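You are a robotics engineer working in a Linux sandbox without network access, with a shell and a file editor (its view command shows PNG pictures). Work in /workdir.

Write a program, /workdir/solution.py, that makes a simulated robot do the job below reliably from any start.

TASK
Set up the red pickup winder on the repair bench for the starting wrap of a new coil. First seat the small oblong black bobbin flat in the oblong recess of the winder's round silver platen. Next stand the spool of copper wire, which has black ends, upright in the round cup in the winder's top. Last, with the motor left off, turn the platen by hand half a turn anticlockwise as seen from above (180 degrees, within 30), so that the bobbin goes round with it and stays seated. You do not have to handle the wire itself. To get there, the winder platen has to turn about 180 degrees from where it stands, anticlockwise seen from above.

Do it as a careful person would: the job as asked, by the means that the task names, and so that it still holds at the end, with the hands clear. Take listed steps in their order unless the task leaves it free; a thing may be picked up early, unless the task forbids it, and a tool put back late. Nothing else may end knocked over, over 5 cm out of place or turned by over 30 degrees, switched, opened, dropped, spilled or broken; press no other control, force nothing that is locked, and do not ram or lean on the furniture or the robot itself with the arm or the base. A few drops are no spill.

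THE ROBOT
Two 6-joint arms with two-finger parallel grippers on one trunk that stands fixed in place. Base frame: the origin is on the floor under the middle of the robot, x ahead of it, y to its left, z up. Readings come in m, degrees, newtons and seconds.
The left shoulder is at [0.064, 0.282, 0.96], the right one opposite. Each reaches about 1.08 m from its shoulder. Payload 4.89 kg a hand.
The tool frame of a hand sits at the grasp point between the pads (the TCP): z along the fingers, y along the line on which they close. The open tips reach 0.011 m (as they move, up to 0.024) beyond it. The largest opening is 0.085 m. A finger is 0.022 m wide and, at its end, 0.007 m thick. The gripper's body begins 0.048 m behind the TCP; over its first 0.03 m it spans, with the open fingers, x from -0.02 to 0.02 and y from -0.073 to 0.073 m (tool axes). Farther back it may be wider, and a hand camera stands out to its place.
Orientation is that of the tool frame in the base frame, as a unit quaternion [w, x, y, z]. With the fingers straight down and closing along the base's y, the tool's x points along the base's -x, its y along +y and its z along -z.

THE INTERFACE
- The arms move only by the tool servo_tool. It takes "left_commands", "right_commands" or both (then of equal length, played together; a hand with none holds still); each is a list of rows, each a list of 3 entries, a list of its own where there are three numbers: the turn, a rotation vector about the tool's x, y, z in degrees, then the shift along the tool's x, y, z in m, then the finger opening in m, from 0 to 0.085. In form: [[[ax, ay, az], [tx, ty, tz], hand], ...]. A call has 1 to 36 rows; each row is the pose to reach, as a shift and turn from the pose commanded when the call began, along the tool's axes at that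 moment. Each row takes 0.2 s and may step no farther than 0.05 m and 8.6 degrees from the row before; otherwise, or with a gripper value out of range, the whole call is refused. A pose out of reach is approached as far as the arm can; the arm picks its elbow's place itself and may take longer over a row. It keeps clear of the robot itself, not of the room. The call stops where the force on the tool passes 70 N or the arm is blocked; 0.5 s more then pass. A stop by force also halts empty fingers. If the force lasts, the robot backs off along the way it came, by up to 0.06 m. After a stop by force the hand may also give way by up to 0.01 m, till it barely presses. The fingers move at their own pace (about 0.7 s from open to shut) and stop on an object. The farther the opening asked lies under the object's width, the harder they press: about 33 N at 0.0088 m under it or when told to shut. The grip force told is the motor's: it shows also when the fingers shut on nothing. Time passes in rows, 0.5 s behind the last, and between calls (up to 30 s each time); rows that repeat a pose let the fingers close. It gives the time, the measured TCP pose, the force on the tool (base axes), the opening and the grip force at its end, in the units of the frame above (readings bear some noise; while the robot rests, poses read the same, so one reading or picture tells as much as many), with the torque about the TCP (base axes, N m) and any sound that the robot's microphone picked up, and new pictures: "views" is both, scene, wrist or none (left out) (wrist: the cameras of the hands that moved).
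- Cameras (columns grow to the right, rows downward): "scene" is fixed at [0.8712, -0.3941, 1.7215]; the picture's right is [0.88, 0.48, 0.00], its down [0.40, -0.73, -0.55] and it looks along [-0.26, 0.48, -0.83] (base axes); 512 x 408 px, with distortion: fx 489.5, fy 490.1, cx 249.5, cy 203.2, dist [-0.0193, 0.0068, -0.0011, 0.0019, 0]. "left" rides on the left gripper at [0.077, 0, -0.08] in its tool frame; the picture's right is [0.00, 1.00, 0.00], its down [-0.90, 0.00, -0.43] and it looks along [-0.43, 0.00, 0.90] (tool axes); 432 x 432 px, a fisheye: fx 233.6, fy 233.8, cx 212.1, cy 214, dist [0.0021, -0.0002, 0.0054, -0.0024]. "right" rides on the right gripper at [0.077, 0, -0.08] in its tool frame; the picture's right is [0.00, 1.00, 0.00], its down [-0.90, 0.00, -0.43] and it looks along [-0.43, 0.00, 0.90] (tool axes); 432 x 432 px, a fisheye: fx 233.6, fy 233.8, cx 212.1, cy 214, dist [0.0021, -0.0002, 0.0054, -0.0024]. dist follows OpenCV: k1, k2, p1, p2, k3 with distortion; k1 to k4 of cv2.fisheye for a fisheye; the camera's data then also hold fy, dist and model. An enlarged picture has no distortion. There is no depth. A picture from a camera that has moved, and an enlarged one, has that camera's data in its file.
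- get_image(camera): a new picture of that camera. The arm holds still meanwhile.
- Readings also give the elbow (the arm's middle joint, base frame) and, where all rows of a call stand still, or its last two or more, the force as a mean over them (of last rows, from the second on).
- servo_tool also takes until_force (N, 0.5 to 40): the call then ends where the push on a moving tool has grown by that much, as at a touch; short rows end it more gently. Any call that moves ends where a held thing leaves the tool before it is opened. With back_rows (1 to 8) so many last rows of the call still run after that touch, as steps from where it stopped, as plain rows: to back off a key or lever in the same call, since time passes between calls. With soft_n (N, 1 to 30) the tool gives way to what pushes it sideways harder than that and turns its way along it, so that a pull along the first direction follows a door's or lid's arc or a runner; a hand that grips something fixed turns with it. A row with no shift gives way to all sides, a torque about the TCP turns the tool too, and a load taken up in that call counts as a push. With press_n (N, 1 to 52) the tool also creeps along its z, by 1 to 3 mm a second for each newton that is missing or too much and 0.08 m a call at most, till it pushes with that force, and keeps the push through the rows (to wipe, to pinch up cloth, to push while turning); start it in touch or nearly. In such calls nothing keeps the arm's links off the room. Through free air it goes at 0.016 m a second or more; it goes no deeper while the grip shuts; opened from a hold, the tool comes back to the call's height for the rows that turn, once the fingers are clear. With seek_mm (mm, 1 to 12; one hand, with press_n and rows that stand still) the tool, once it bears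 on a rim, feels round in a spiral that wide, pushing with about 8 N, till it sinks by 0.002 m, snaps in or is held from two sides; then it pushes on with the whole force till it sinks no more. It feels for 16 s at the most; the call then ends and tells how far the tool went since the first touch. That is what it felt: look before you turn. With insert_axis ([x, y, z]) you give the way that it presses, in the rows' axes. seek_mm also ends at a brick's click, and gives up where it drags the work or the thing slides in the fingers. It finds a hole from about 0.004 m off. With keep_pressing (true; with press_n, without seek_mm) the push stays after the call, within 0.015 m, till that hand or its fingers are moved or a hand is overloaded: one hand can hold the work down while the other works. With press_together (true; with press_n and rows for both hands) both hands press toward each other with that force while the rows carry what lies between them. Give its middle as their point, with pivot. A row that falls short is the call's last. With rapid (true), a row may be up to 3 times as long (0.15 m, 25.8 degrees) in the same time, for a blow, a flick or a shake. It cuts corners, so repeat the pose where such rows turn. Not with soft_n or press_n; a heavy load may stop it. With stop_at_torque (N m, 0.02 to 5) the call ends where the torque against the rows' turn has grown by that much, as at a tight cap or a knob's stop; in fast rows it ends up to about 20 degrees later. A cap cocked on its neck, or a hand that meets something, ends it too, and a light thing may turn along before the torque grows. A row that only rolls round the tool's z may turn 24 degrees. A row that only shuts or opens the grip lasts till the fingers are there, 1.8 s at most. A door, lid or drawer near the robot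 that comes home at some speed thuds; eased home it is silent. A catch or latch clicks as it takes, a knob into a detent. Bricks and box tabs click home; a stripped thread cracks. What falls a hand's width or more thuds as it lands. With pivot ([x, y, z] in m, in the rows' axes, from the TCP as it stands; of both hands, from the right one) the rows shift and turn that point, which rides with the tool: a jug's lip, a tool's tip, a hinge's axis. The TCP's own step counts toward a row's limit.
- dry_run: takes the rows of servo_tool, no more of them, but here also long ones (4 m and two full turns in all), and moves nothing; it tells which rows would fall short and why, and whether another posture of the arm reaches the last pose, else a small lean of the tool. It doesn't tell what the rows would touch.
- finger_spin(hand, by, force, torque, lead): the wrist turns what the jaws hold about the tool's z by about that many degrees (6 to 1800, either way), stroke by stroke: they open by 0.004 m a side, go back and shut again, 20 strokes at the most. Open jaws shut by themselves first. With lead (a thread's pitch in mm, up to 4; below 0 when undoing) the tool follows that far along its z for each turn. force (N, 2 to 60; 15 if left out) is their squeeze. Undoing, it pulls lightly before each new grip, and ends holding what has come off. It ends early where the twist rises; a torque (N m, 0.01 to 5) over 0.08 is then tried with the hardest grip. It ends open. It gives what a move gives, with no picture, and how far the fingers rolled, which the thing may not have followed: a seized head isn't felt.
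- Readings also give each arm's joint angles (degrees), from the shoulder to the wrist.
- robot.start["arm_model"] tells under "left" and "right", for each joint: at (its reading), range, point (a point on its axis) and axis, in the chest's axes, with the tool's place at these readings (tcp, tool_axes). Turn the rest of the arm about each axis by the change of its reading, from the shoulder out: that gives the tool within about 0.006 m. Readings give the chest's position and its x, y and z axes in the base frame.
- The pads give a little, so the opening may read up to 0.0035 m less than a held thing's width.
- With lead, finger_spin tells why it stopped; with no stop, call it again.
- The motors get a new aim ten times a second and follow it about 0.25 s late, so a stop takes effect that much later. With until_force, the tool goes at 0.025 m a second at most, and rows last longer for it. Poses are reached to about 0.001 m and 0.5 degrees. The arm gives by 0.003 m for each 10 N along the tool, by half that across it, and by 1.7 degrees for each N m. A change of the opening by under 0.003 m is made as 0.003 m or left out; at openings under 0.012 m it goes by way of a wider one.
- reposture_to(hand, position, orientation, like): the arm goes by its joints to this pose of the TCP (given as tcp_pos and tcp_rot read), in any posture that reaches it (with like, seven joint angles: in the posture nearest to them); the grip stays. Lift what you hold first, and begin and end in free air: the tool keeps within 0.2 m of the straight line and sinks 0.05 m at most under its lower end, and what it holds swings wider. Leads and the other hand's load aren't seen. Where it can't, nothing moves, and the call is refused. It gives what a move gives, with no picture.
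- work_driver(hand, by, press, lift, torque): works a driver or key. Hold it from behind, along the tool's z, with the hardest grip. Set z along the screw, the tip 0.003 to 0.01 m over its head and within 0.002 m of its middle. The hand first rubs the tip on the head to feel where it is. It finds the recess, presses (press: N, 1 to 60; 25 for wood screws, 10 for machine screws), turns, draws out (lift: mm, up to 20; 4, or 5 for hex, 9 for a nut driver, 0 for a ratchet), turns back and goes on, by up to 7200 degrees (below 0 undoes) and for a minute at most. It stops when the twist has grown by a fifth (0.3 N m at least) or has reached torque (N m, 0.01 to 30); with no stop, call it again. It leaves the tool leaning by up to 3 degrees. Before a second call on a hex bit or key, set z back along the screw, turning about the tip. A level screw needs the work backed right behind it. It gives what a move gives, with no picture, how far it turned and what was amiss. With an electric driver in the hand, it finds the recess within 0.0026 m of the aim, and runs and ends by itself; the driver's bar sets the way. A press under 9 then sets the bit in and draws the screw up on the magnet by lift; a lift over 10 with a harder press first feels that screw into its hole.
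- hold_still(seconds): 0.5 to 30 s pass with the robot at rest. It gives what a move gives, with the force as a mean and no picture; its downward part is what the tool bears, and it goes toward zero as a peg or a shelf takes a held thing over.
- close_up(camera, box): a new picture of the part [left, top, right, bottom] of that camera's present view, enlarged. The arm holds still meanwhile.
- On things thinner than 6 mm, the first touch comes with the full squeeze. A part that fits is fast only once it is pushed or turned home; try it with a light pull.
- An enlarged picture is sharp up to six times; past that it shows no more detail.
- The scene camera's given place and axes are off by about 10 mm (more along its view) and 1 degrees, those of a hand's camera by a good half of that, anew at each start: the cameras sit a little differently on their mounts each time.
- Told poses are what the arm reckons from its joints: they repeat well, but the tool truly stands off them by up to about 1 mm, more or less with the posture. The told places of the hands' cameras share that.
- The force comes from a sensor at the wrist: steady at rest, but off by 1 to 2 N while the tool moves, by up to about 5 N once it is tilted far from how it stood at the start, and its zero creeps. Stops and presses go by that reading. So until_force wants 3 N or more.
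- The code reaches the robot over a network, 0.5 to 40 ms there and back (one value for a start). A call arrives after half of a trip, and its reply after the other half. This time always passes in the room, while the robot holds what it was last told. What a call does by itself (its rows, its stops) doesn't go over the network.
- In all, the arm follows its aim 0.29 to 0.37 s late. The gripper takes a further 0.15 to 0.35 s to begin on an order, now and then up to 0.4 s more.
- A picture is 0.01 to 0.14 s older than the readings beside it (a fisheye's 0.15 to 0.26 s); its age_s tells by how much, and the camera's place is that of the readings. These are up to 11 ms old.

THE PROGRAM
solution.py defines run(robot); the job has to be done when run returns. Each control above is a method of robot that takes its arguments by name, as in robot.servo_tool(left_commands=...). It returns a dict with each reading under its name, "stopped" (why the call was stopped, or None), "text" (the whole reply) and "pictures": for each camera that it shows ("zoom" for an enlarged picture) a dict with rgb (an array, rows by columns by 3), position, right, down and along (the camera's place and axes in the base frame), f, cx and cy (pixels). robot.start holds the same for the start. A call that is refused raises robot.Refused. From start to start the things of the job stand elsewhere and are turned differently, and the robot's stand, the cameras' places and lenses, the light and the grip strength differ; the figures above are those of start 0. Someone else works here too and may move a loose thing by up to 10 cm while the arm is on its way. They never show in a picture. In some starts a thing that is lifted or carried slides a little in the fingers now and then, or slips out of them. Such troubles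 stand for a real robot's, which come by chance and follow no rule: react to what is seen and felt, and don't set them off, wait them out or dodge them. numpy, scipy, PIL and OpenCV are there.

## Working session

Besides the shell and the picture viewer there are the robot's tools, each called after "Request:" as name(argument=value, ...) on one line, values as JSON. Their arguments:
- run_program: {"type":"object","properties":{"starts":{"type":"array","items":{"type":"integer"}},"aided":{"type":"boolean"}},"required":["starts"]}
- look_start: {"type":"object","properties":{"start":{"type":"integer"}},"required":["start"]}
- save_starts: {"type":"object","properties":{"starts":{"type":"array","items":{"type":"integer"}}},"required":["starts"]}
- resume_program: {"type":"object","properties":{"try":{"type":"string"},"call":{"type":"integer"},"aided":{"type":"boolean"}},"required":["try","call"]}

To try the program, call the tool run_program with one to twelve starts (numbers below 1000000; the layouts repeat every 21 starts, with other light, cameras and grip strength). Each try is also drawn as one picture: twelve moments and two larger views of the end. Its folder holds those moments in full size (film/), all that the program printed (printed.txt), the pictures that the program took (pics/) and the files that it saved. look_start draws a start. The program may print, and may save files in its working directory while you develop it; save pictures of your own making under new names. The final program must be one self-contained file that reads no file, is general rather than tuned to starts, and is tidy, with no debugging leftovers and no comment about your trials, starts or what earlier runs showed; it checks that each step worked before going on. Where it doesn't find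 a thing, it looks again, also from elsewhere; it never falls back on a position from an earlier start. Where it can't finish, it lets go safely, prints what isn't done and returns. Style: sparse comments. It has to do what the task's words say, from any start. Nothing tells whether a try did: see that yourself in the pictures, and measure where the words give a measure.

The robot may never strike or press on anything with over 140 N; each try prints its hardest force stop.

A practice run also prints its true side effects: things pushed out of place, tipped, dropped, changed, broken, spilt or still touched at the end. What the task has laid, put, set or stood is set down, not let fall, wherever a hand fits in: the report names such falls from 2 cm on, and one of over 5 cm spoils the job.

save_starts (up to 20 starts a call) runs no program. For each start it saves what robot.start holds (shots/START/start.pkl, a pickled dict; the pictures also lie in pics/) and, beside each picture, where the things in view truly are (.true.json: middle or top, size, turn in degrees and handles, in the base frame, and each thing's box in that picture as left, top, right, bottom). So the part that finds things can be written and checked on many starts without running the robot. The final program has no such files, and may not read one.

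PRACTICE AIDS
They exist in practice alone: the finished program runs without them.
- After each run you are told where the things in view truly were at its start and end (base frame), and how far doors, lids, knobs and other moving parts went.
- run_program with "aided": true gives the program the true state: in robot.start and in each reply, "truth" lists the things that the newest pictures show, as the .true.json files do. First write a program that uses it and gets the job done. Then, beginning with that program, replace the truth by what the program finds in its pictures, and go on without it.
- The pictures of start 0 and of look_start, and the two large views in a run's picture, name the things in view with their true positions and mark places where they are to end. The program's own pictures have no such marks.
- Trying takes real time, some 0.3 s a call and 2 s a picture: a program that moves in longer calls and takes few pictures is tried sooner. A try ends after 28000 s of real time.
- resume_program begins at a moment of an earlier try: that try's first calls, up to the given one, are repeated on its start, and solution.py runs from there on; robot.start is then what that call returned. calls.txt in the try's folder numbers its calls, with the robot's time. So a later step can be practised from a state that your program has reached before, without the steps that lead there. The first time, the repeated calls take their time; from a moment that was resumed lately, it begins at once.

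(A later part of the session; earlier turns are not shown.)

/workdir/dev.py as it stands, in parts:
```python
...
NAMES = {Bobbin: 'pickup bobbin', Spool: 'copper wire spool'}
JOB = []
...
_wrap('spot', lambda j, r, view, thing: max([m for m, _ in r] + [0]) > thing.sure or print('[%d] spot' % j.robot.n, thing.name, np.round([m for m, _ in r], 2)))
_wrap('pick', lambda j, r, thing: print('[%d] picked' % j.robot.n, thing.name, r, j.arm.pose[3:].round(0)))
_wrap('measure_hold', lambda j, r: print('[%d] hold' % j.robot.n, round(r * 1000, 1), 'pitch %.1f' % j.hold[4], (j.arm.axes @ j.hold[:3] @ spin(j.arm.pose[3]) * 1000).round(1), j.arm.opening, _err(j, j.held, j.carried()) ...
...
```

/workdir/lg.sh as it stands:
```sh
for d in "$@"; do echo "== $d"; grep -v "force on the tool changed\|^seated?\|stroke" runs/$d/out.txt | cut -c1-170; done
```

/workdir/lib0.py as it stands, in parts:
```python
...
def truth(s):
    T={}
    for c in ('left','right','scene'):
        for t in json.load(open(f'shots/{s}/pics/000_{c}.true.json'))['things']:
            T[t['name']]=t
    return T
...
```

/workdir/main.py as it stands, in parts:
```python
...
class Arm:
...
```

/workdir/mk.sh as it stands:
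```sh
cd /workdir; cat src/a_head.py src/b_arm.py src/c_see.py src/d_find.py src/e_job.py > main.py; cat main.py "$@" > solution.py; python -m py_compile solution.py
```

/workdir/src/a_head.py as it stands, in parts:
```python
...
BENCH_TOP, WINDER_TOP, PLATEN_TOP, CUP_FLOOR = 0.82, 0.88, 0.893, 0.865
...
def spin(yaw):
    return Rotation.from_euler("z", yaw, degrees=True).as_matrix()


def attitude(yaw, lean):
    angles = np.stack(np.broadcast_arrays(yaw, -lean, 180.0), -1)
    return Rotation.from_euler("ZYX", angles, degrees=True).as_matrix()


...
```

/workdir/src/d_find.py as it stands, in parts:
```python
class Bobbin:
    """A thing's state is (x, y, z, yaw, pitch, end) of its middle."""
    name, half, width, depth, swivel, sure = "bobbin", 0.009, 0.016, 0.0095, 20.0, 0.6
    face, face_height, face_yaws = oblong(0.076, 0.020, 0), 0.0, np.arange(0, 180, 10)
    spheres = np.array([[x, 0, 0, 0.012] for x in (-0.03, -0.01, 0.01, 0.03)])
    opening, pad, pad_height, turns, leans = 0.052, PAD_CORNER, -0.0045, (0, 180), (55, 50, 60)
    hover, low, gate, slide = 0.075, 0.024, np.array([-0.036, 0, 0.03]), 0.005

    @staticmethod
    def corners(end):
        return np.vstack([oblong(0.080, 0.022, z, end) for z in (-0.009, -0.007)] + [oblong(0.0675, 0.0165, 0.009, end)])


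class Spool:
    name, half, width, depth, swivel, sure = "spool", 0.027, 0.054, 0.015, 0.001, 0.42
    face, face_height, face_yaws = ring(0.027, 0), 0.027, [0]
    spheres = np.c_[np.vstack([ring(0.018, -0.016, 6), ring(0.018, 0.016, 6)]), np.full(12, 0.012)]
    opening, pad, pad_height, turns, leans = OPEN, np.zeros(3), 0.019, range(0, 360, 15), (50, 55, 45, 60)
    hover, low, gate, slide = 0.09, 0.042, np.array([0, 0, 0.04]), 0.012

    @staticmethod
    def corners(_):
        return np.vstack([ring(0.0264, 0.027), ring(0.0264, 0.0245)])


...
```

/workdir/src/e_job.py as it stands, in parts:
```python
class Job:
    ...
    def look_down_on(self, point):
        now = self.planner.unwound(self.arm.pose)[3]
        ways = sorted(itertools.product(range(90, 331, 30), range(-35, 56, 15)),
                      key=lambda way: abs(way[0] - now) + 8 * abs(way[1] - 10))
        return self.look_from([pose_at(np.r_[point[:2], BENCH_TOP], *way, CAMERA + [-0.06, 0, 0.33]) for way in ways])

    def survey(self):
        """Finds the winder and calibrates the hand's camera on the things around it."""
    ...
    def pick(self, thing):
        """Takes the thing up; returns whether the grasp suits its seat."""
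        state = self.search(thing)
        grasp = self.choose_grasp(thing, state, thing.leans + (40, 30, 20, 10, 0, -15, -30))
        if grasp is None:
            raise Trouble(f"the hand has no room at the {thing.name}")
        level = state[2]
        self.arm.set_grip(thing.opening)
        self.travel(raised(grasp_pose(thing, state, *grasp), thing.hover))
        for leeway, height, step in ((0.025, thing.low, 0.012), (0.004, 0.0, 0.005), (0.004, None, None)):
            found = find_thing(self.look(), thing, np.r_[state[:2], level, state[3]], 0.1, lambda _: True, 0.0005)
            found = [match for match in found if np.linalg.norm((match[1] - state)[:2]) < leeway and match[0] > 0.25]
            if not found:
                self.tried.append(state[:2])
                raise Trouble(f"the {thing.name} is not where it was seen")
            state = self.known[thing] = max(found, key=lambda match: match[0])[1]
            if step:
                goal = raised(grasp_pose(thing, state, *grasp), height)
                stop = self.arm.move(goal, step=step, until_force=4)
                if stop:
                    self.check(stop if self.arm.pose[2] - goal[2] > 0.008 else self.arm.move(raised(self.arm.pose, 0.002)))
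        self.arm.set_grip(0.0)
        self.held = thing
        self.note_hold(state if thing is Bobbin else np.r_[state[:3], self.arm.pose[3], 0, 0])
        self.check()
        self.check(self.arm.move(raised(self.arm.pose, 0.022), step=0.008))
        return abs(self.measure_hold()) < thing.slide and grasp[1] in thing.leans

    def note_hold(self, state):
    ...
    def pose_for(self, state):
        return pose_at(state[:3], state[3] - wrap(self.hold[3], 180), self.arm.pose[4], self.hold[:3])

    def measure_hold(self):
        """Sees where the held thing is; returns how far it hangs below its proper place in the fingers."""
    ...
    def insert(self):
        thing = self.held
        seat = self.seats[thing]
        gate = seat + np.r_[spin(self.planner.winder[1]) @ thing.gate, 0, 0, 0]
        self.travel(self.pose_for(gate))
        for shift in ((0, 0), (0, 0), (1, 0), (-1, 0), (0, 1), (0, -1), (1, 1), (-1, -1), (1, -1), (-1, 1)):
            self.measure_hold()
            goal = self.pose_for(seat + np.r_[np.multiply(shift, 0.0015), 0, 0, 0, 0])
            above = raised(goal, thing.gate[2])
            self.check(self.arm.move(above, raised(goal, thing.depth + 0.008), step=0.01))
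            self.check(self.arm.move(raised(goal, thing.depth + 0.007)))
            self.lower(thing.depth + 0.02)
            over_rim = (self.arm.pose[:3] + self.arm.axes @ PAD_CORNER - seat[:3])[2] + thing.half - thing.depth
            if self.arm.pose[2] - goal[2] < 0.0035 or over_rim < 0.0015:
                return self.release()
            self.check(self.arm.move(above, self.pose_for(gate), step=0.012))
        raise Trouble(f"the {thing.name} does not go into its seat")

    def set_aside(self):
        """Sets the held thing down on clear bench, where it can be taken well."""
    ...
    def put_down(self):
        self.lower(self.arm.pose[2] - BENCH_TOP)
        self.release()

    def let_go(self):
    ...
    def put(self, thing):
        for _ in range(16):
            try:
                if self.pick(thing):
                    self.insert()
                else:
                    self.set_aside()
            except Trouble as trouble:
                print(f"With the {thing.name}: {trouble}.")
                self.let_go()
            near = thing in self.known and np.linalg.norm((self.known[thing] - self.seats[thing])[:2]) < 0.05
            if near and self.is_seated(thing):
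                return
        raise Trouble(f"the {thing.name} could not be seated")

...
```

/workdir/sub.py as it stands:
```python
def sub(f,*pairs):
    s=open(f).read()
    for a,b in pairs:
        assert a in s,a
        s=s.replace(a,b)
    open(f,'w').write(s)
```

```bash
cd /workdir; sed -i 's/cut -c1-170/cut -c1-135/' lg.sh; sh lg.sh 014_start7 014_start14 014_start8 | sed 's/; the commanded.*//'; sh lg.sh 014_start17 014_start19 014_start20 | grep -v "found\|seated"
```

```text
== 014_start7
mount [  0.3   0.6 -10.1   0.    0.8  -0.6] yaw 0.0 recess 270.3 [-2.3 -0.1] [-1.6 -1.6] [-5.1 -1. ]
[21] found spool err [-2.5 -1.4  0. ] dyaw 0.0 tilt 0 at [0.41  0.006 0.847]
[23] found bobbin err [-2.  -1.7  0. ] dyaw -0.1 tilt 0 at [0.384 0.186 0.829]
[33] hold 0.5 pitch 0.0 [ 13.2  -2.1 -18.7] 0.016 err [-2.  -0.5 -0.9] dyaw 0.3 tilt 0 at [0.383 0.186 0.851]
[33] picked bobbin True [-91.  55.]
[35] hold 0.2 pitch 0.0 [ 12.9  -1.5 -18.4] 0.016 err [-2.  -0.8 -0.4] dyaw 0.3 tilt 0 at [0.864 0.076 0.931]
[38] touch: corner 901.3 bottom 896.6
[43] seated bobbin True err [-2.3  0.9  0. ] dyaw 2.3 tilt 0 at [0.9   0.074 0.902]
[45] found spool err [-2.3 -0.2  0. ] dyaw 0.0 tilt 0 at [0.41  0.006 0.847]
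[55] hold -0.0 pitch 0.0 [ -0.6  -1.6 -19. ] 0.0531 err [-2.6  0.  -0.2] dyaw 0.0 tilt 0 at [0.409 0.005 0.869]
[55] picked spool True [-60.  50.]
[58] hold 2.9 pitch -0.0 [ -1.5  -1.3 -21.9] 0.0531 err [-3.2  0.  -0.3] dyaw 0.0 tilt 2 at [ 0.926 -0.074  0.928]
[61] touch: corner 905.0 bottom 879.9
[63] hold 3.5 pitch -0.0 [ -2.1  -1.2 -22.5] 0.0528 err [-3.  -0.1  0.6] dyaw 0.0 tilt 4 at [ 0.926 -0.076  0.931]
[66] touch: corner 905.1 bottom 879.4
[68] hold 3.9 pitch -0.0 [ -2.2  -1.  -22.9] 0.0528 err [-3.2  0.4  0.3] dyaw 0.0 tilt 3 at [ 0.927 -0.077  0.931]
[71] touch: corner 905.5 bottom 879.5
[73] hold 3.9 pitch -0.0 [ -2.4  -1.  -22.9] 0.0528 err [-2.7  0.4 -0.1] dyaw 0.0 tilt 4 at [ 0.926 -0.077  0.932]
[76] touch: corner 904.9 bottom 878.8
[78] hold 3.6 pitch -0.0 [ -2.1  -1.2 -22.6] 0.0528 err [-2.9 -0.2  0.4] dyaw 0.0 tilt 4 at [ 0.926 -0.077  0.932]
[81] touch: corner 905.1 bottom 879.3
[83] hold 3.9 pitch -0.0 [ -2.1  -0.9 -22.9] 0.0528 err [-2.8  0.8 -0.4] dyaw 0.0 tilt 4 at [ 0.926 -0.077  0.932]
[86] touch: corner 905.4 bottom 879.3
[88] hold 3.7 pitch -0.0 [ -2.2  -1.1 -22.7] 0.0528 err [-2.8  0.7  0. ] dyaw 0.0 tilt 4 at [ 0.926 -0.077  0.932]
[91] touch: corner 905.3 bottom 879.4
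[93] hold 3.5 pitch -0.0 [ -2.3  -1.3 -22.5] 0.0528 err [-2.9  0.2  0.4] dyaw 0.0 tilt 4 at [ 0.926 -0.077  0.932]
[96] touch: corner 905.2 bottom 879.5
[98] hold 4.0 pitch -0.0 [ -2.   -1.2 -23. ] 0.0528 err [-3.2  0.   0.4] dyaw 0.0 tilt 4 at [ 0.927 -0.077  0.931]
[101] touch: corner 905.4 bottom 879.1
[103] hold 4.0 pitch -0.0 [ -2.4  -1.2 -23. ] 0.0528 err [-3.3  0.  -0. ] dyaw 0.0 tilt 4 at [ 0.927 -0.076  0.932]
[106] touch: corner 904.8 bottom 878.6
With the spool: the spool does not go into its seat.
[109] touch: corner 848.3 bottom 822.1
[112] set aside
[114] found spool err [-2.  -1.8  0. ] dyaw 0.0 tilt 0 at [ 0.698 -0.076  0.847]
[124] hold 0.5 pitch 0.0 [  0.3  -1.3 -19.5] 0.0528 err [-2.5 -1.2  0. ] dyaw 0.0 tilt 0 at [ 0.698 -0.077  0.869]
[124] picked spool True [-45.  50.]
[126] hold 0.6 pitch 0.0 [  0.4  -1.2 -19.6] 0.0528 err [-2.3 -1.  -0.4] dyaw 0.0 tilt 0 at [ 0.926 -0.075  0.932]
[129] touch: corner 887.8 bottom 865.0
[134] seated spool True err [-2.6 -0.6  0. ] dyaw 0.0 tilt 0 at [ 0.926 -0.076  0.892]
[163] seated bobbin True err [-2.3 -1.1  0. ] dyaw 2.3 tilt 0 at [0.9   0.076 0.902]
[165] seated spool True err [-2.6 -0.6  0. ] dyaw 0.0 tilt 0 at [ 0.926 -0.076  0.892]
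The platen has turned by 180 degrees.
Done.
platen 180.2 calls 166
== 014_start14
mount [-4.4 -3.2  6.4  0.1 -0.3  0. ] yaw 0.2 recess 270.5 [-0.2  1.4] [-0.6  0.3] [-1.5  1.3]
[21] found spool err [-0.4  1.8  0. ] dyaw 0.0 tilt 0 at [ 0.525 -0.097  0.847]
[23] found bobbin err [0.3 0.6 0. ] dyaw 0.1 tilt 0 at [0.365 0.025 0.829]
[33] hold 0.9 pitch -0.0 [ 13.3  -0.7 -19.2] 0.0161 err [ 0.5  1.3 -1. ] dyaw 0.0 tilt 0 at [0.364 0.026 0.851]
[33] picked bobbin True [-159.   55.]
  [34] stop: stopped in row 22 (left hand): the held thing left the tool
With the bobbin: the bobbin is not in the fingers.
[38] found bobbin err [ 0.9 -0.   0. ] dyaw 0.0 tilt 0 at [ 0.699 -0.075  0.829]
[49] hold 1.2 pitch 0.0 [ 13.6   0.2 -19.4] 0.0161 err [ 0.1 -0.4 -1.2] dyaw 0.3 tilt 0 at [ 0.699 -0.075  0.851]
[49] picked bobbin True [69. 55.]
[52] hold 5.2 pitch 0.0 [ 12.1   0.1 -23.4] 0.0161 err [-0.5  1.4 -0.4] dyaw -0.1 tilt 1 at [0.864 0.076 0.929]
[55] touch: corner 902.9 bottom 893.3
[60] seated bobbin True err [0.8 0.4 0. ] dyaw 0.5 tilt 0 at [0.899 0.076 0.902]
[62] found spool err [-0.2  0.5  0. ] dyaw 0.0 tilt 0 at [ 0.525 -0.097  0.847]
[72] hold 22.7 pitch -0.0 [  0.3   0.2 -41.7] 0.0532 err [-0.4  1.6  0.4] dyaw 0.0 tilt 0 at [ 0.525 -0.097  0.847]
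[72] picked spool False [-60.  50.]
[74] touch: corner 865.7 bottom 820.8
[77] set aside
[79] found spool err [-0.1  0.7  0. ] dyaw 0.0 tilt 0 at [ 0.46  -0.076  0.847]
[89] hold 21.2 pitch -0.0 [  2.6   0.2 -40.2] 0.0532 err [-1.2  1.3  0.5] dyaw 0.0 tilt 0 at [ 0.462 -0.079  0.847]
[89] picked spool False [-60.  50.]
  [90] stop: stopped in row 4 (left hand): the held thing left the tool
With the spool: the spool is not in the fingers.
[94] found spool err [-0.2  0.7  0. ] dyaw 0.0 tilt 0 at [ 0.464 -0.082  0.847]
[104] hold 22.7 pitch -0.0 [ -0.    0.3 -41.7] 0.0532 err [-1.2  1.5  0.3] dyaw 0.0 tilt 0 at [ 0.465 -0.083  0.847]
[104] picked spool False [-60.  50.]
[106] touch: corner 865.2 bottom 820.3
[109] set aside
[111] found spool err [0. 1. 0.] dyaw 0.0 tilt 0 at [ 0.46  -0.077  0.847]
[121] hold 0.3 pitch 0.0 [ -0.2   0.3 -19.3] 0.0528 err [-1.1  1.2 -0.4] dyaw 0.0 tilt 0 at [ 0.461 -0.077  0.869]
[121] picked spool True [-60.  50.]
  [122] stop: stopped in row 13 (left hand): the held thing left the tool
With the spool: the spool is not in the fingers.
[126] found spool err [0.5 1.3 0. ] dyaw 0.0 tilt 0 at [ 0.638 -0.065  0.847]
[136] hold 1.2 pitch 0.0 [  1.2  -1.  -20.2] 0.0536 err [0.6 1.1 0.2] dyaw 0.0 tilt 0 at [ 0.637 -0.064  0.868]
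[136] picked spool True [-150.   50.]
[138] hold 1.9 pitch 0.0 [ -0.3   0.5 -20.9] 0.0532 err [-0.6  1.3  0.3] dyaw 0.0 tilt 1 at [ 0.925 -0.073  0.931]
[141] touch: corner 890.1 bottom 866.1
[146] seated spool True err [-0.6  1.3  0. ] dyaw 0.0 tilt 0 at [ 0.925 -0.076  0.892]
[166] seated bobbin True err [-0.2  2.4  0. ] dyaw 0.7 tilt 0 at [0.9   0.074 0.902]
[168] seated spool True err [-0.6  1.3  0. ] dyaw 0.0 tilt 0 at [ 0.925 -0.076  0.892]
The platen has turned by 175 degrees.
Done.
platen 175.2 calls 169
== 014_start8
mount [ 0.6  2.4  1.7 -0.1  0.1 -0.1] yaw 0.2 recess 270.6 [-0.5  1. ] [ 0.1 -0.1] [-2.5  0.7]
[21] found spool err [0.6 0.8 0. ] dyaw 0.0 tilt 0 at [ 0.351 -0.198  0.847]
[23] found bobbin err [-0.3  0.3  0. ] dyaw -0.6 tilt 0 at [0.412 0.146 0.829]
[34] hold 1.1 pitch -0.0 [ 12.9   0.9 -19.4] 0.016 err [-0.8 -0.1 -1.2] dyaw 0.5 tilt 0 at [0.412 0.146 0.851]
[34] picked bobbin True [108.  55.]
[37] hold 1.1 pitch -0.0 [ 13.5  -1.1 -19.4] 0.016 err [-1.3  0.9 -0.7] dyaw 0.7 tilt 0 at [0.863 0.023 0.932]
[40] touch: corner 902.6 bottom 897.0
[45] seated bobbin True err [-1.5  1.   0. ] dyaw 0.6 tilt 0 at [0.901 0.025 0.902]
[47] found spool err [ 0.1 -0.2  0. ] dyaw 0.0 tilt 0 at [ 0.351 -0.198  0.847]
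[57] hold 0.3 pitch -0.0 [  0.   -1.2 -19.3] 0.0532 err [-0.7  0.7 -0. ] dyaw 0.0 tilt 0 at [ 0.35  -0.199  0.868]
[57] picked spool True [-75.  50.]
[59] hold 0.3 pitch -0.0 [ -1.2  -1.1 -19.3] 0.0532 err [-1.   1.4  0.5] dyaw 0.0 tilt 1 at [ 0.925 -0.123  0.93 ]
[62] touch: corner 892.6 bottom 870.3
[64] hold 4.1 pitch -0.0 [ -1.3  -1.2 -23.1] 0.0527 err [-1.   0.9  1. ] dyaw 0.0 tilt 2 at [ 0.926 -0.126  0.927]
[67] touch: corner 904.6 bottom 878.5
[69] hold 4.2 pitch -0.0 [ -1.1  -1.6 -23.2] 0.0527 err [-1.4  0.7  0.4] dyaw 0.0 tilt 2 at [ 0.926 -0.126  0.933]
[72] touch: corner 906.5 bottom 880.1
[74] hold 4.4 pitch -0.0 [ -1.2  -1.  -23.4] 0.0527 err [-1.1  0.8  0.7] dyaw 0.0 tilt 2 at [ 0.927 -0.126  0.931]
[77] touch: corner 906.1 bottom 879.6
[79] hold 4.1 pitch -0.0 [ -1.4  -1.1 -23.1] 0.0527 err [-1.6  1.1  0.3] dyaw 0.0 tilt 2 at [ 0.926 -0.126  0.932]
[82] touch: corner 906.5 bottom 880.2
[84] hold 4.2 pitch -0.0 [ -1.1  -1.  -23.2] 0.0527 err [-0.9  1.6  0.5] dyaw 0.0 tilt 2 at [ 0.926 -0.126  0.931]
[87] touch: corner 906.7 bottom 880.3
[89] hold 4.1 pitch -0.0 [ -1.2  -1.3 -23.1] 0.0527 err [-0.9  0.8  0.7] dyaw 0.0 tilt 2 at [ 0.926 -0.126  0.931]
[92] touch: corner 906.5 bottom 880.3
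[94] hold 4.1 pitch -0.0 [ -1.   -1.3 -23.1] 0.0527 err [-1.6  1.1  1. ] dyaw 0.0 tilt 2 at [ 0.927 -0.126  0.931]
[97] touch: corner 906.5 bottom 880.3
[99] hold 4.4 pitch -0.0 [ -1.2  -1.4 -23.4] 0.0527 err [-1.8  1.2  0. ] dyaw 0.0 tilt 2 at [ 0.927 -0.126  0.932]
[102] touch: corner 906.5 bottom 880.0
[104] hold 4.2 pitch -0.0 [ -1.6  -1.3 -23.2] 0.0527 err [-1.2  1.7  0.2] dyaw 0.0 tilt 2 at [ 0.926 -0.126  0.932]
[107] touch: corner 892.9 bottom 866.6
[112] seated spool True err [-0.9 -0.1  0. ] dyaw 0.0 tilt 0 at [ 0.926 -0.125  0.892]
[132] seated bobbin True err [0.5 1.  0. ] dyaw 0.6 tilt 0 at [0.899 0.025 0.902]
[134] seated spool True err [-0.9 -0.1  0. ] dyaw 0.0 tilt 0 at [ 0.926 -0.125  0.892]
The platen has turned by 173 degrees.
Done.
platen 172.9 calls 135
== 014_start17
mount [ 4.2 -2.3 -8.1 -0.6  0.3  0.3] yaw 0.0 recess 270.4 [0.1 1.8] [0.1 0.9] [-1.4  0.7]
[21] spot spool [0.22 0.09 0.13]
[35] hold 1.6 pitch -0.0 [ 11.1  -0.5 -20.9] 0.0161 err [ 0.1  0.8 -1. ] dyaw 0.5 tilt 1 at [0.384 0.253 0.851]
[35] picked bobbin True [-138.   50.]
[38] hold 1.4 pitch -0.0 [ 10.3  -0.2 -20.7] 0.0161 err [-0.5  1.6 -0.3] dyaw -0.2 tilt 0 at [0.866 0.078 0.931]
[41] touch: corner 902.6 bottom 896.7
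[58] hold 1.0 pitch -0.0 [ -0.6   0.2 -20. ] 0.0528 err [-0.1  1.3  0.5] dyaw 0.0 tilt 0 at [ 0.578 -0.151  0.869]
[58] picked spool True [-60.  50.]
[60] hold 0.8 pitch 0.0 [ -0.1   0.6 -19.8] 0.0528 err [-0.4  1.3  0.9] dyaw 0.0 tilt 0 at [ 0.926 -0.077  0.932]
[63] touch: corner 888.8 bottom 865.9
The platen has turned by 176 degrees.
Done.
platen 176.3 calls 91
== 014_start19
mount [-4.6 -2.6 -3.2 -0.3 -0.3 -0.4] yaw 0.1 recess 270.5 [1.5 0.4] [ 1.6 -0.3] [-1.   0.2]
[33] hold 2.3 pitch -0.0 [ 11.5   0.1 -21.7] 0.0161 err [ 1.5 -0.  -3. ] dyaw 0.3 tilt 0 at [ 0.413 -0.214  0.851]
[33] picked bobbin True [171.  50.]
  [34] stop: stopped in row 11 (left hand): the held thing left the tool; the commanded pose is now the
With the bobbin: the bobbin is not in the fingers.
[48] hold 2.6 pitch -0.0 [ 13.2   0.4 -20.9] 0.0161 err [ 1.3 -0.2 -3. ] dyaw 0.2 tilt 1 at [ 0.483 -0.135  0.851]
[48] picked bobbin True [-178.   55.]
[50] hold 3.6 pitch -0.0 [ 14.4   1.  -21.9] 0.0161 err [ 1.4 -0.2 -1.5] dyaw -0.0 tilt 1 at [0.815 0.025 0.931]
[53] touch: corner 901.2 bottom 893.2
[70] hold 1.6 pitch 0.0 [  0.5   1.3 -20.6] 0.0533 err [ 1.5 -0.2 -0.9] dyaw 0.0 tilt 0 at [ 0.345 -0.004  0.868]
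[70] picked spool True [-90.  50.]
[73] hold 3.5 pitch 0.0 [ -0.2   0.4 -22.5] 0.0528 err [ 0.7  0.9 -0.7] dyaw 0.0 tilt 2 at [ 0.875 -0.126  0.931]
[76] touch: corner 891.0 bottom 865.4
The platen has turned by 177 degrees.
Done.
platen 177.2 calls 104
== 014_start20
mount [ 2.6 -1.4 -1.4  0.1  0.4  0.1] yaw 0.1 recess 270.6 [1.2 0.2] [ 1.6 -0.3] [-1.   0.2]
  [32] stop: stopped in row 6 (left hand): the held thing left the tool; the commanded pose is now the 
With the bobbin: the bobbin is not in the fingers.
[46] hold 0.3 pitch -0.0 [ 14.4   0.7 -18.6] 0.0161 err [ 1.6 -0.2 -0.6] dyaw -0.3 tilt 1 at [0.441 0.226 0.851]
[46] picked bobbin True [178.  55.]
[49] hold 0.0 pitch 0.0 [ 16.1   1.4 -18.3] 0.0161 err [ 1.6 -0.4 -0.4] dyaw -0.5 tilt 0 at [0.913 0.073 0.935]
[52] touch: corner 901.5 bottom 896.9
[69] hold 0.2 pitch -0.0 [ -0.    0.9 -19.2] 0.0529 err [ 1.1 -0.4  1.3] dyaw 0.0 tilt 0 at [ 0.332 -0.153  0.869]
[69] picked spool True [-75.  50.]
[72] hold 4.1 pitch -0.0 [ -0.2   0.6 -23.1] 0.0529 err [1.3 0.3 1. ] dyaw 0.0 tilt 0 at [ 0.975 -0.079  0.926]
[75] touch: corner 892.6 bottom 866.3
The platen has turned by 180 degrees.
Done.
platen 180.0 calls 103
```

```bash
cd /workdir && python - <<'E'
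from sub import sub
sub('src/e_job.py',
('''        for shift in ((0, 0), (0, 0), (1, 0), (-1, 0), (0, 1), (0, -1), (1, 1), (-1, -1), (1, -1), (-1, 1)):
            self.measure_hold()
            goal = self.pose_for(seat + np.r_[np.multiply(shift, 0.0015), 0, 0, 0, 0])
''','''        for along, across in thing.shifts:
            self.measure_hold()
            goal = self.pose_for(seat + np.r_[spin(seat[3]) @ [along, across, 0] / 1000, 0, 0, 0])
'''),
('self.arm.pose[2] - goal[2] < 0.0035 or','self.arm.pose[2] - goal[2] < thing.depth - 0.005 or'),
('''        """Takes the thing up; returns whether the grasp suits its seat."""
''',''),
('''        return abs(self.measure_hold()) < thing.slide and grasp[1] in thing.leans
''',''),
('''                if self.pick(thing):
                    self.insert()
''','''                self.pick(thing)
                if self.measure_hold() > thing.slide:
                    self.put_down()
                elif self.arm.pose[4] > min(thing.leans) - 2:
                    self.insert()
'''))
sub('src/d_find.py',
('''np.array([-0.036, 0, 0.03]), 0.005
''','''np.array([-0.036, 0, 0.03]), 0.006
    shifts = (0, 0), (0, 0), (0, 1.5), (0, -1.5), (1.5, 0), (-1.5, 0), (1.5, 1.5), (-1.5, -1.5), (1.5, -1.5), (-1.5, 1.5)
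'''),
('''np.array([0, 0, 0.04]), 0.012
''','''np.array([0, 0, 0.04]), 0.012
    shifts = (0, 0), (-2.5, 0), (2.5, 0), (0, 0), (-5, 0), (5, 0), (0, 2), (0, -2), (-3, 2), (3, -2), (-3, -2), (3, 2)
'''))
sub('dev.py',("thing.name, r, j.arm.pose[3:].round(0)","thing.name, j.arm.pose[3:].round(0), j.arm.opening"))
E
cat > drop.py <<'E'

import random
DROP = dict(at=None, want={Bobbin: 1, Spool: 1}, zone=(0.03, 1.0))
_play = Arm.play
def play(self, poses, **k):
    j = JOB[0] if JOB else None
    names = [f.name for f in traceback.extract_stack()]
    if j and j.held and 'insert' in names and 'follow' in names and DROP['want'][j.held] > 0:
        P = np.array(poses); base = BENCH_TOP + j.held.half + j.held.pad_height - (attitude(*P[0, 3:]) @ j.held.pad)[2]
        local = (P[:, :3] - j.planner.winder[0])
        rows = [i for i in range(2, len(P) - 2) if P[i, 2] - base > 0.05 and local[i, 0] > -0.2 and np.linalg.norm(P[i] - P[i - 1]) > 0]
        if rows:
            DROP['want'][j.held] -= 1
            i = max(random.choice(rows) - 1, 1)
            r = self.robot; orig = r.r.servo_tool; count = [0]
            def hook(s, name, kw):
                if name == 'servo_tool':
                    for row in kw['left_commands']:
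                        if count[0] >= i: row[2] = j.held.width + 0.012
                        count[0] += 1
                return kw
            global HOOK
            HOOK = hook
            _play(self, list(P[:i + 3]) + [P[min(i + 2, len(P) - 1)]] * 3)
            HOOK = lambda s, name, k: k
            self.grip = j.held.width + 0.012
            print('DROP', j.held.name, (P[min(i + 2, len(P) - 1), :3] - j.planner.winder[0]).round(3))
            return 'the held thing left the tool'
    return _play(self, poses, **k)
Arm.play = play
E
cat > drop1.py <<'E'

def _run(robot):
    job = Job(robot); job.survey(); random.seed(robot.start['left_tcp_pos'][0] + 1)
    DROP['want'] = {Bobbin: 9, Spool: 9}
    for thing in (Bobbin, Spool):
        for n in range(3):
            try:
                job.pick(thing)
                if job.measure_hold() > thing.slide: job.put_down()
                elif job.arm.pose[4] > min(thing.leans) - 2: job.insert()
                else: job.set_aside()
            except Trouble as t:
                print('trouble', t); job.let_go()
            try:
                job.look_down_on(job.known[thing])
            except Trouble as t: print(t)
            t = robot.truth[NAMES[thing]]
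            print('LANDED', thing.name, (np.array(t['centre']) - job.planner.winder[0] * [1, 1, 0]).round(3), 'yaw', t['yaw'], 'tilt', t['tilt'], 'call', robot.n)
            if t['tilt'] > 8 or t['centre'][2] < 0.8:
                job.known[thing][:3] = t['centre']; job.known[thing][3] = t['yaw'] * (thing is Bobbin)
                try: job.look_down_on(np.array(t['centre']))
                except Trouble as t: print(t)
                break
E
sh mk.sh dev.py drop.py drop1.py
```

```text
(no output)
```

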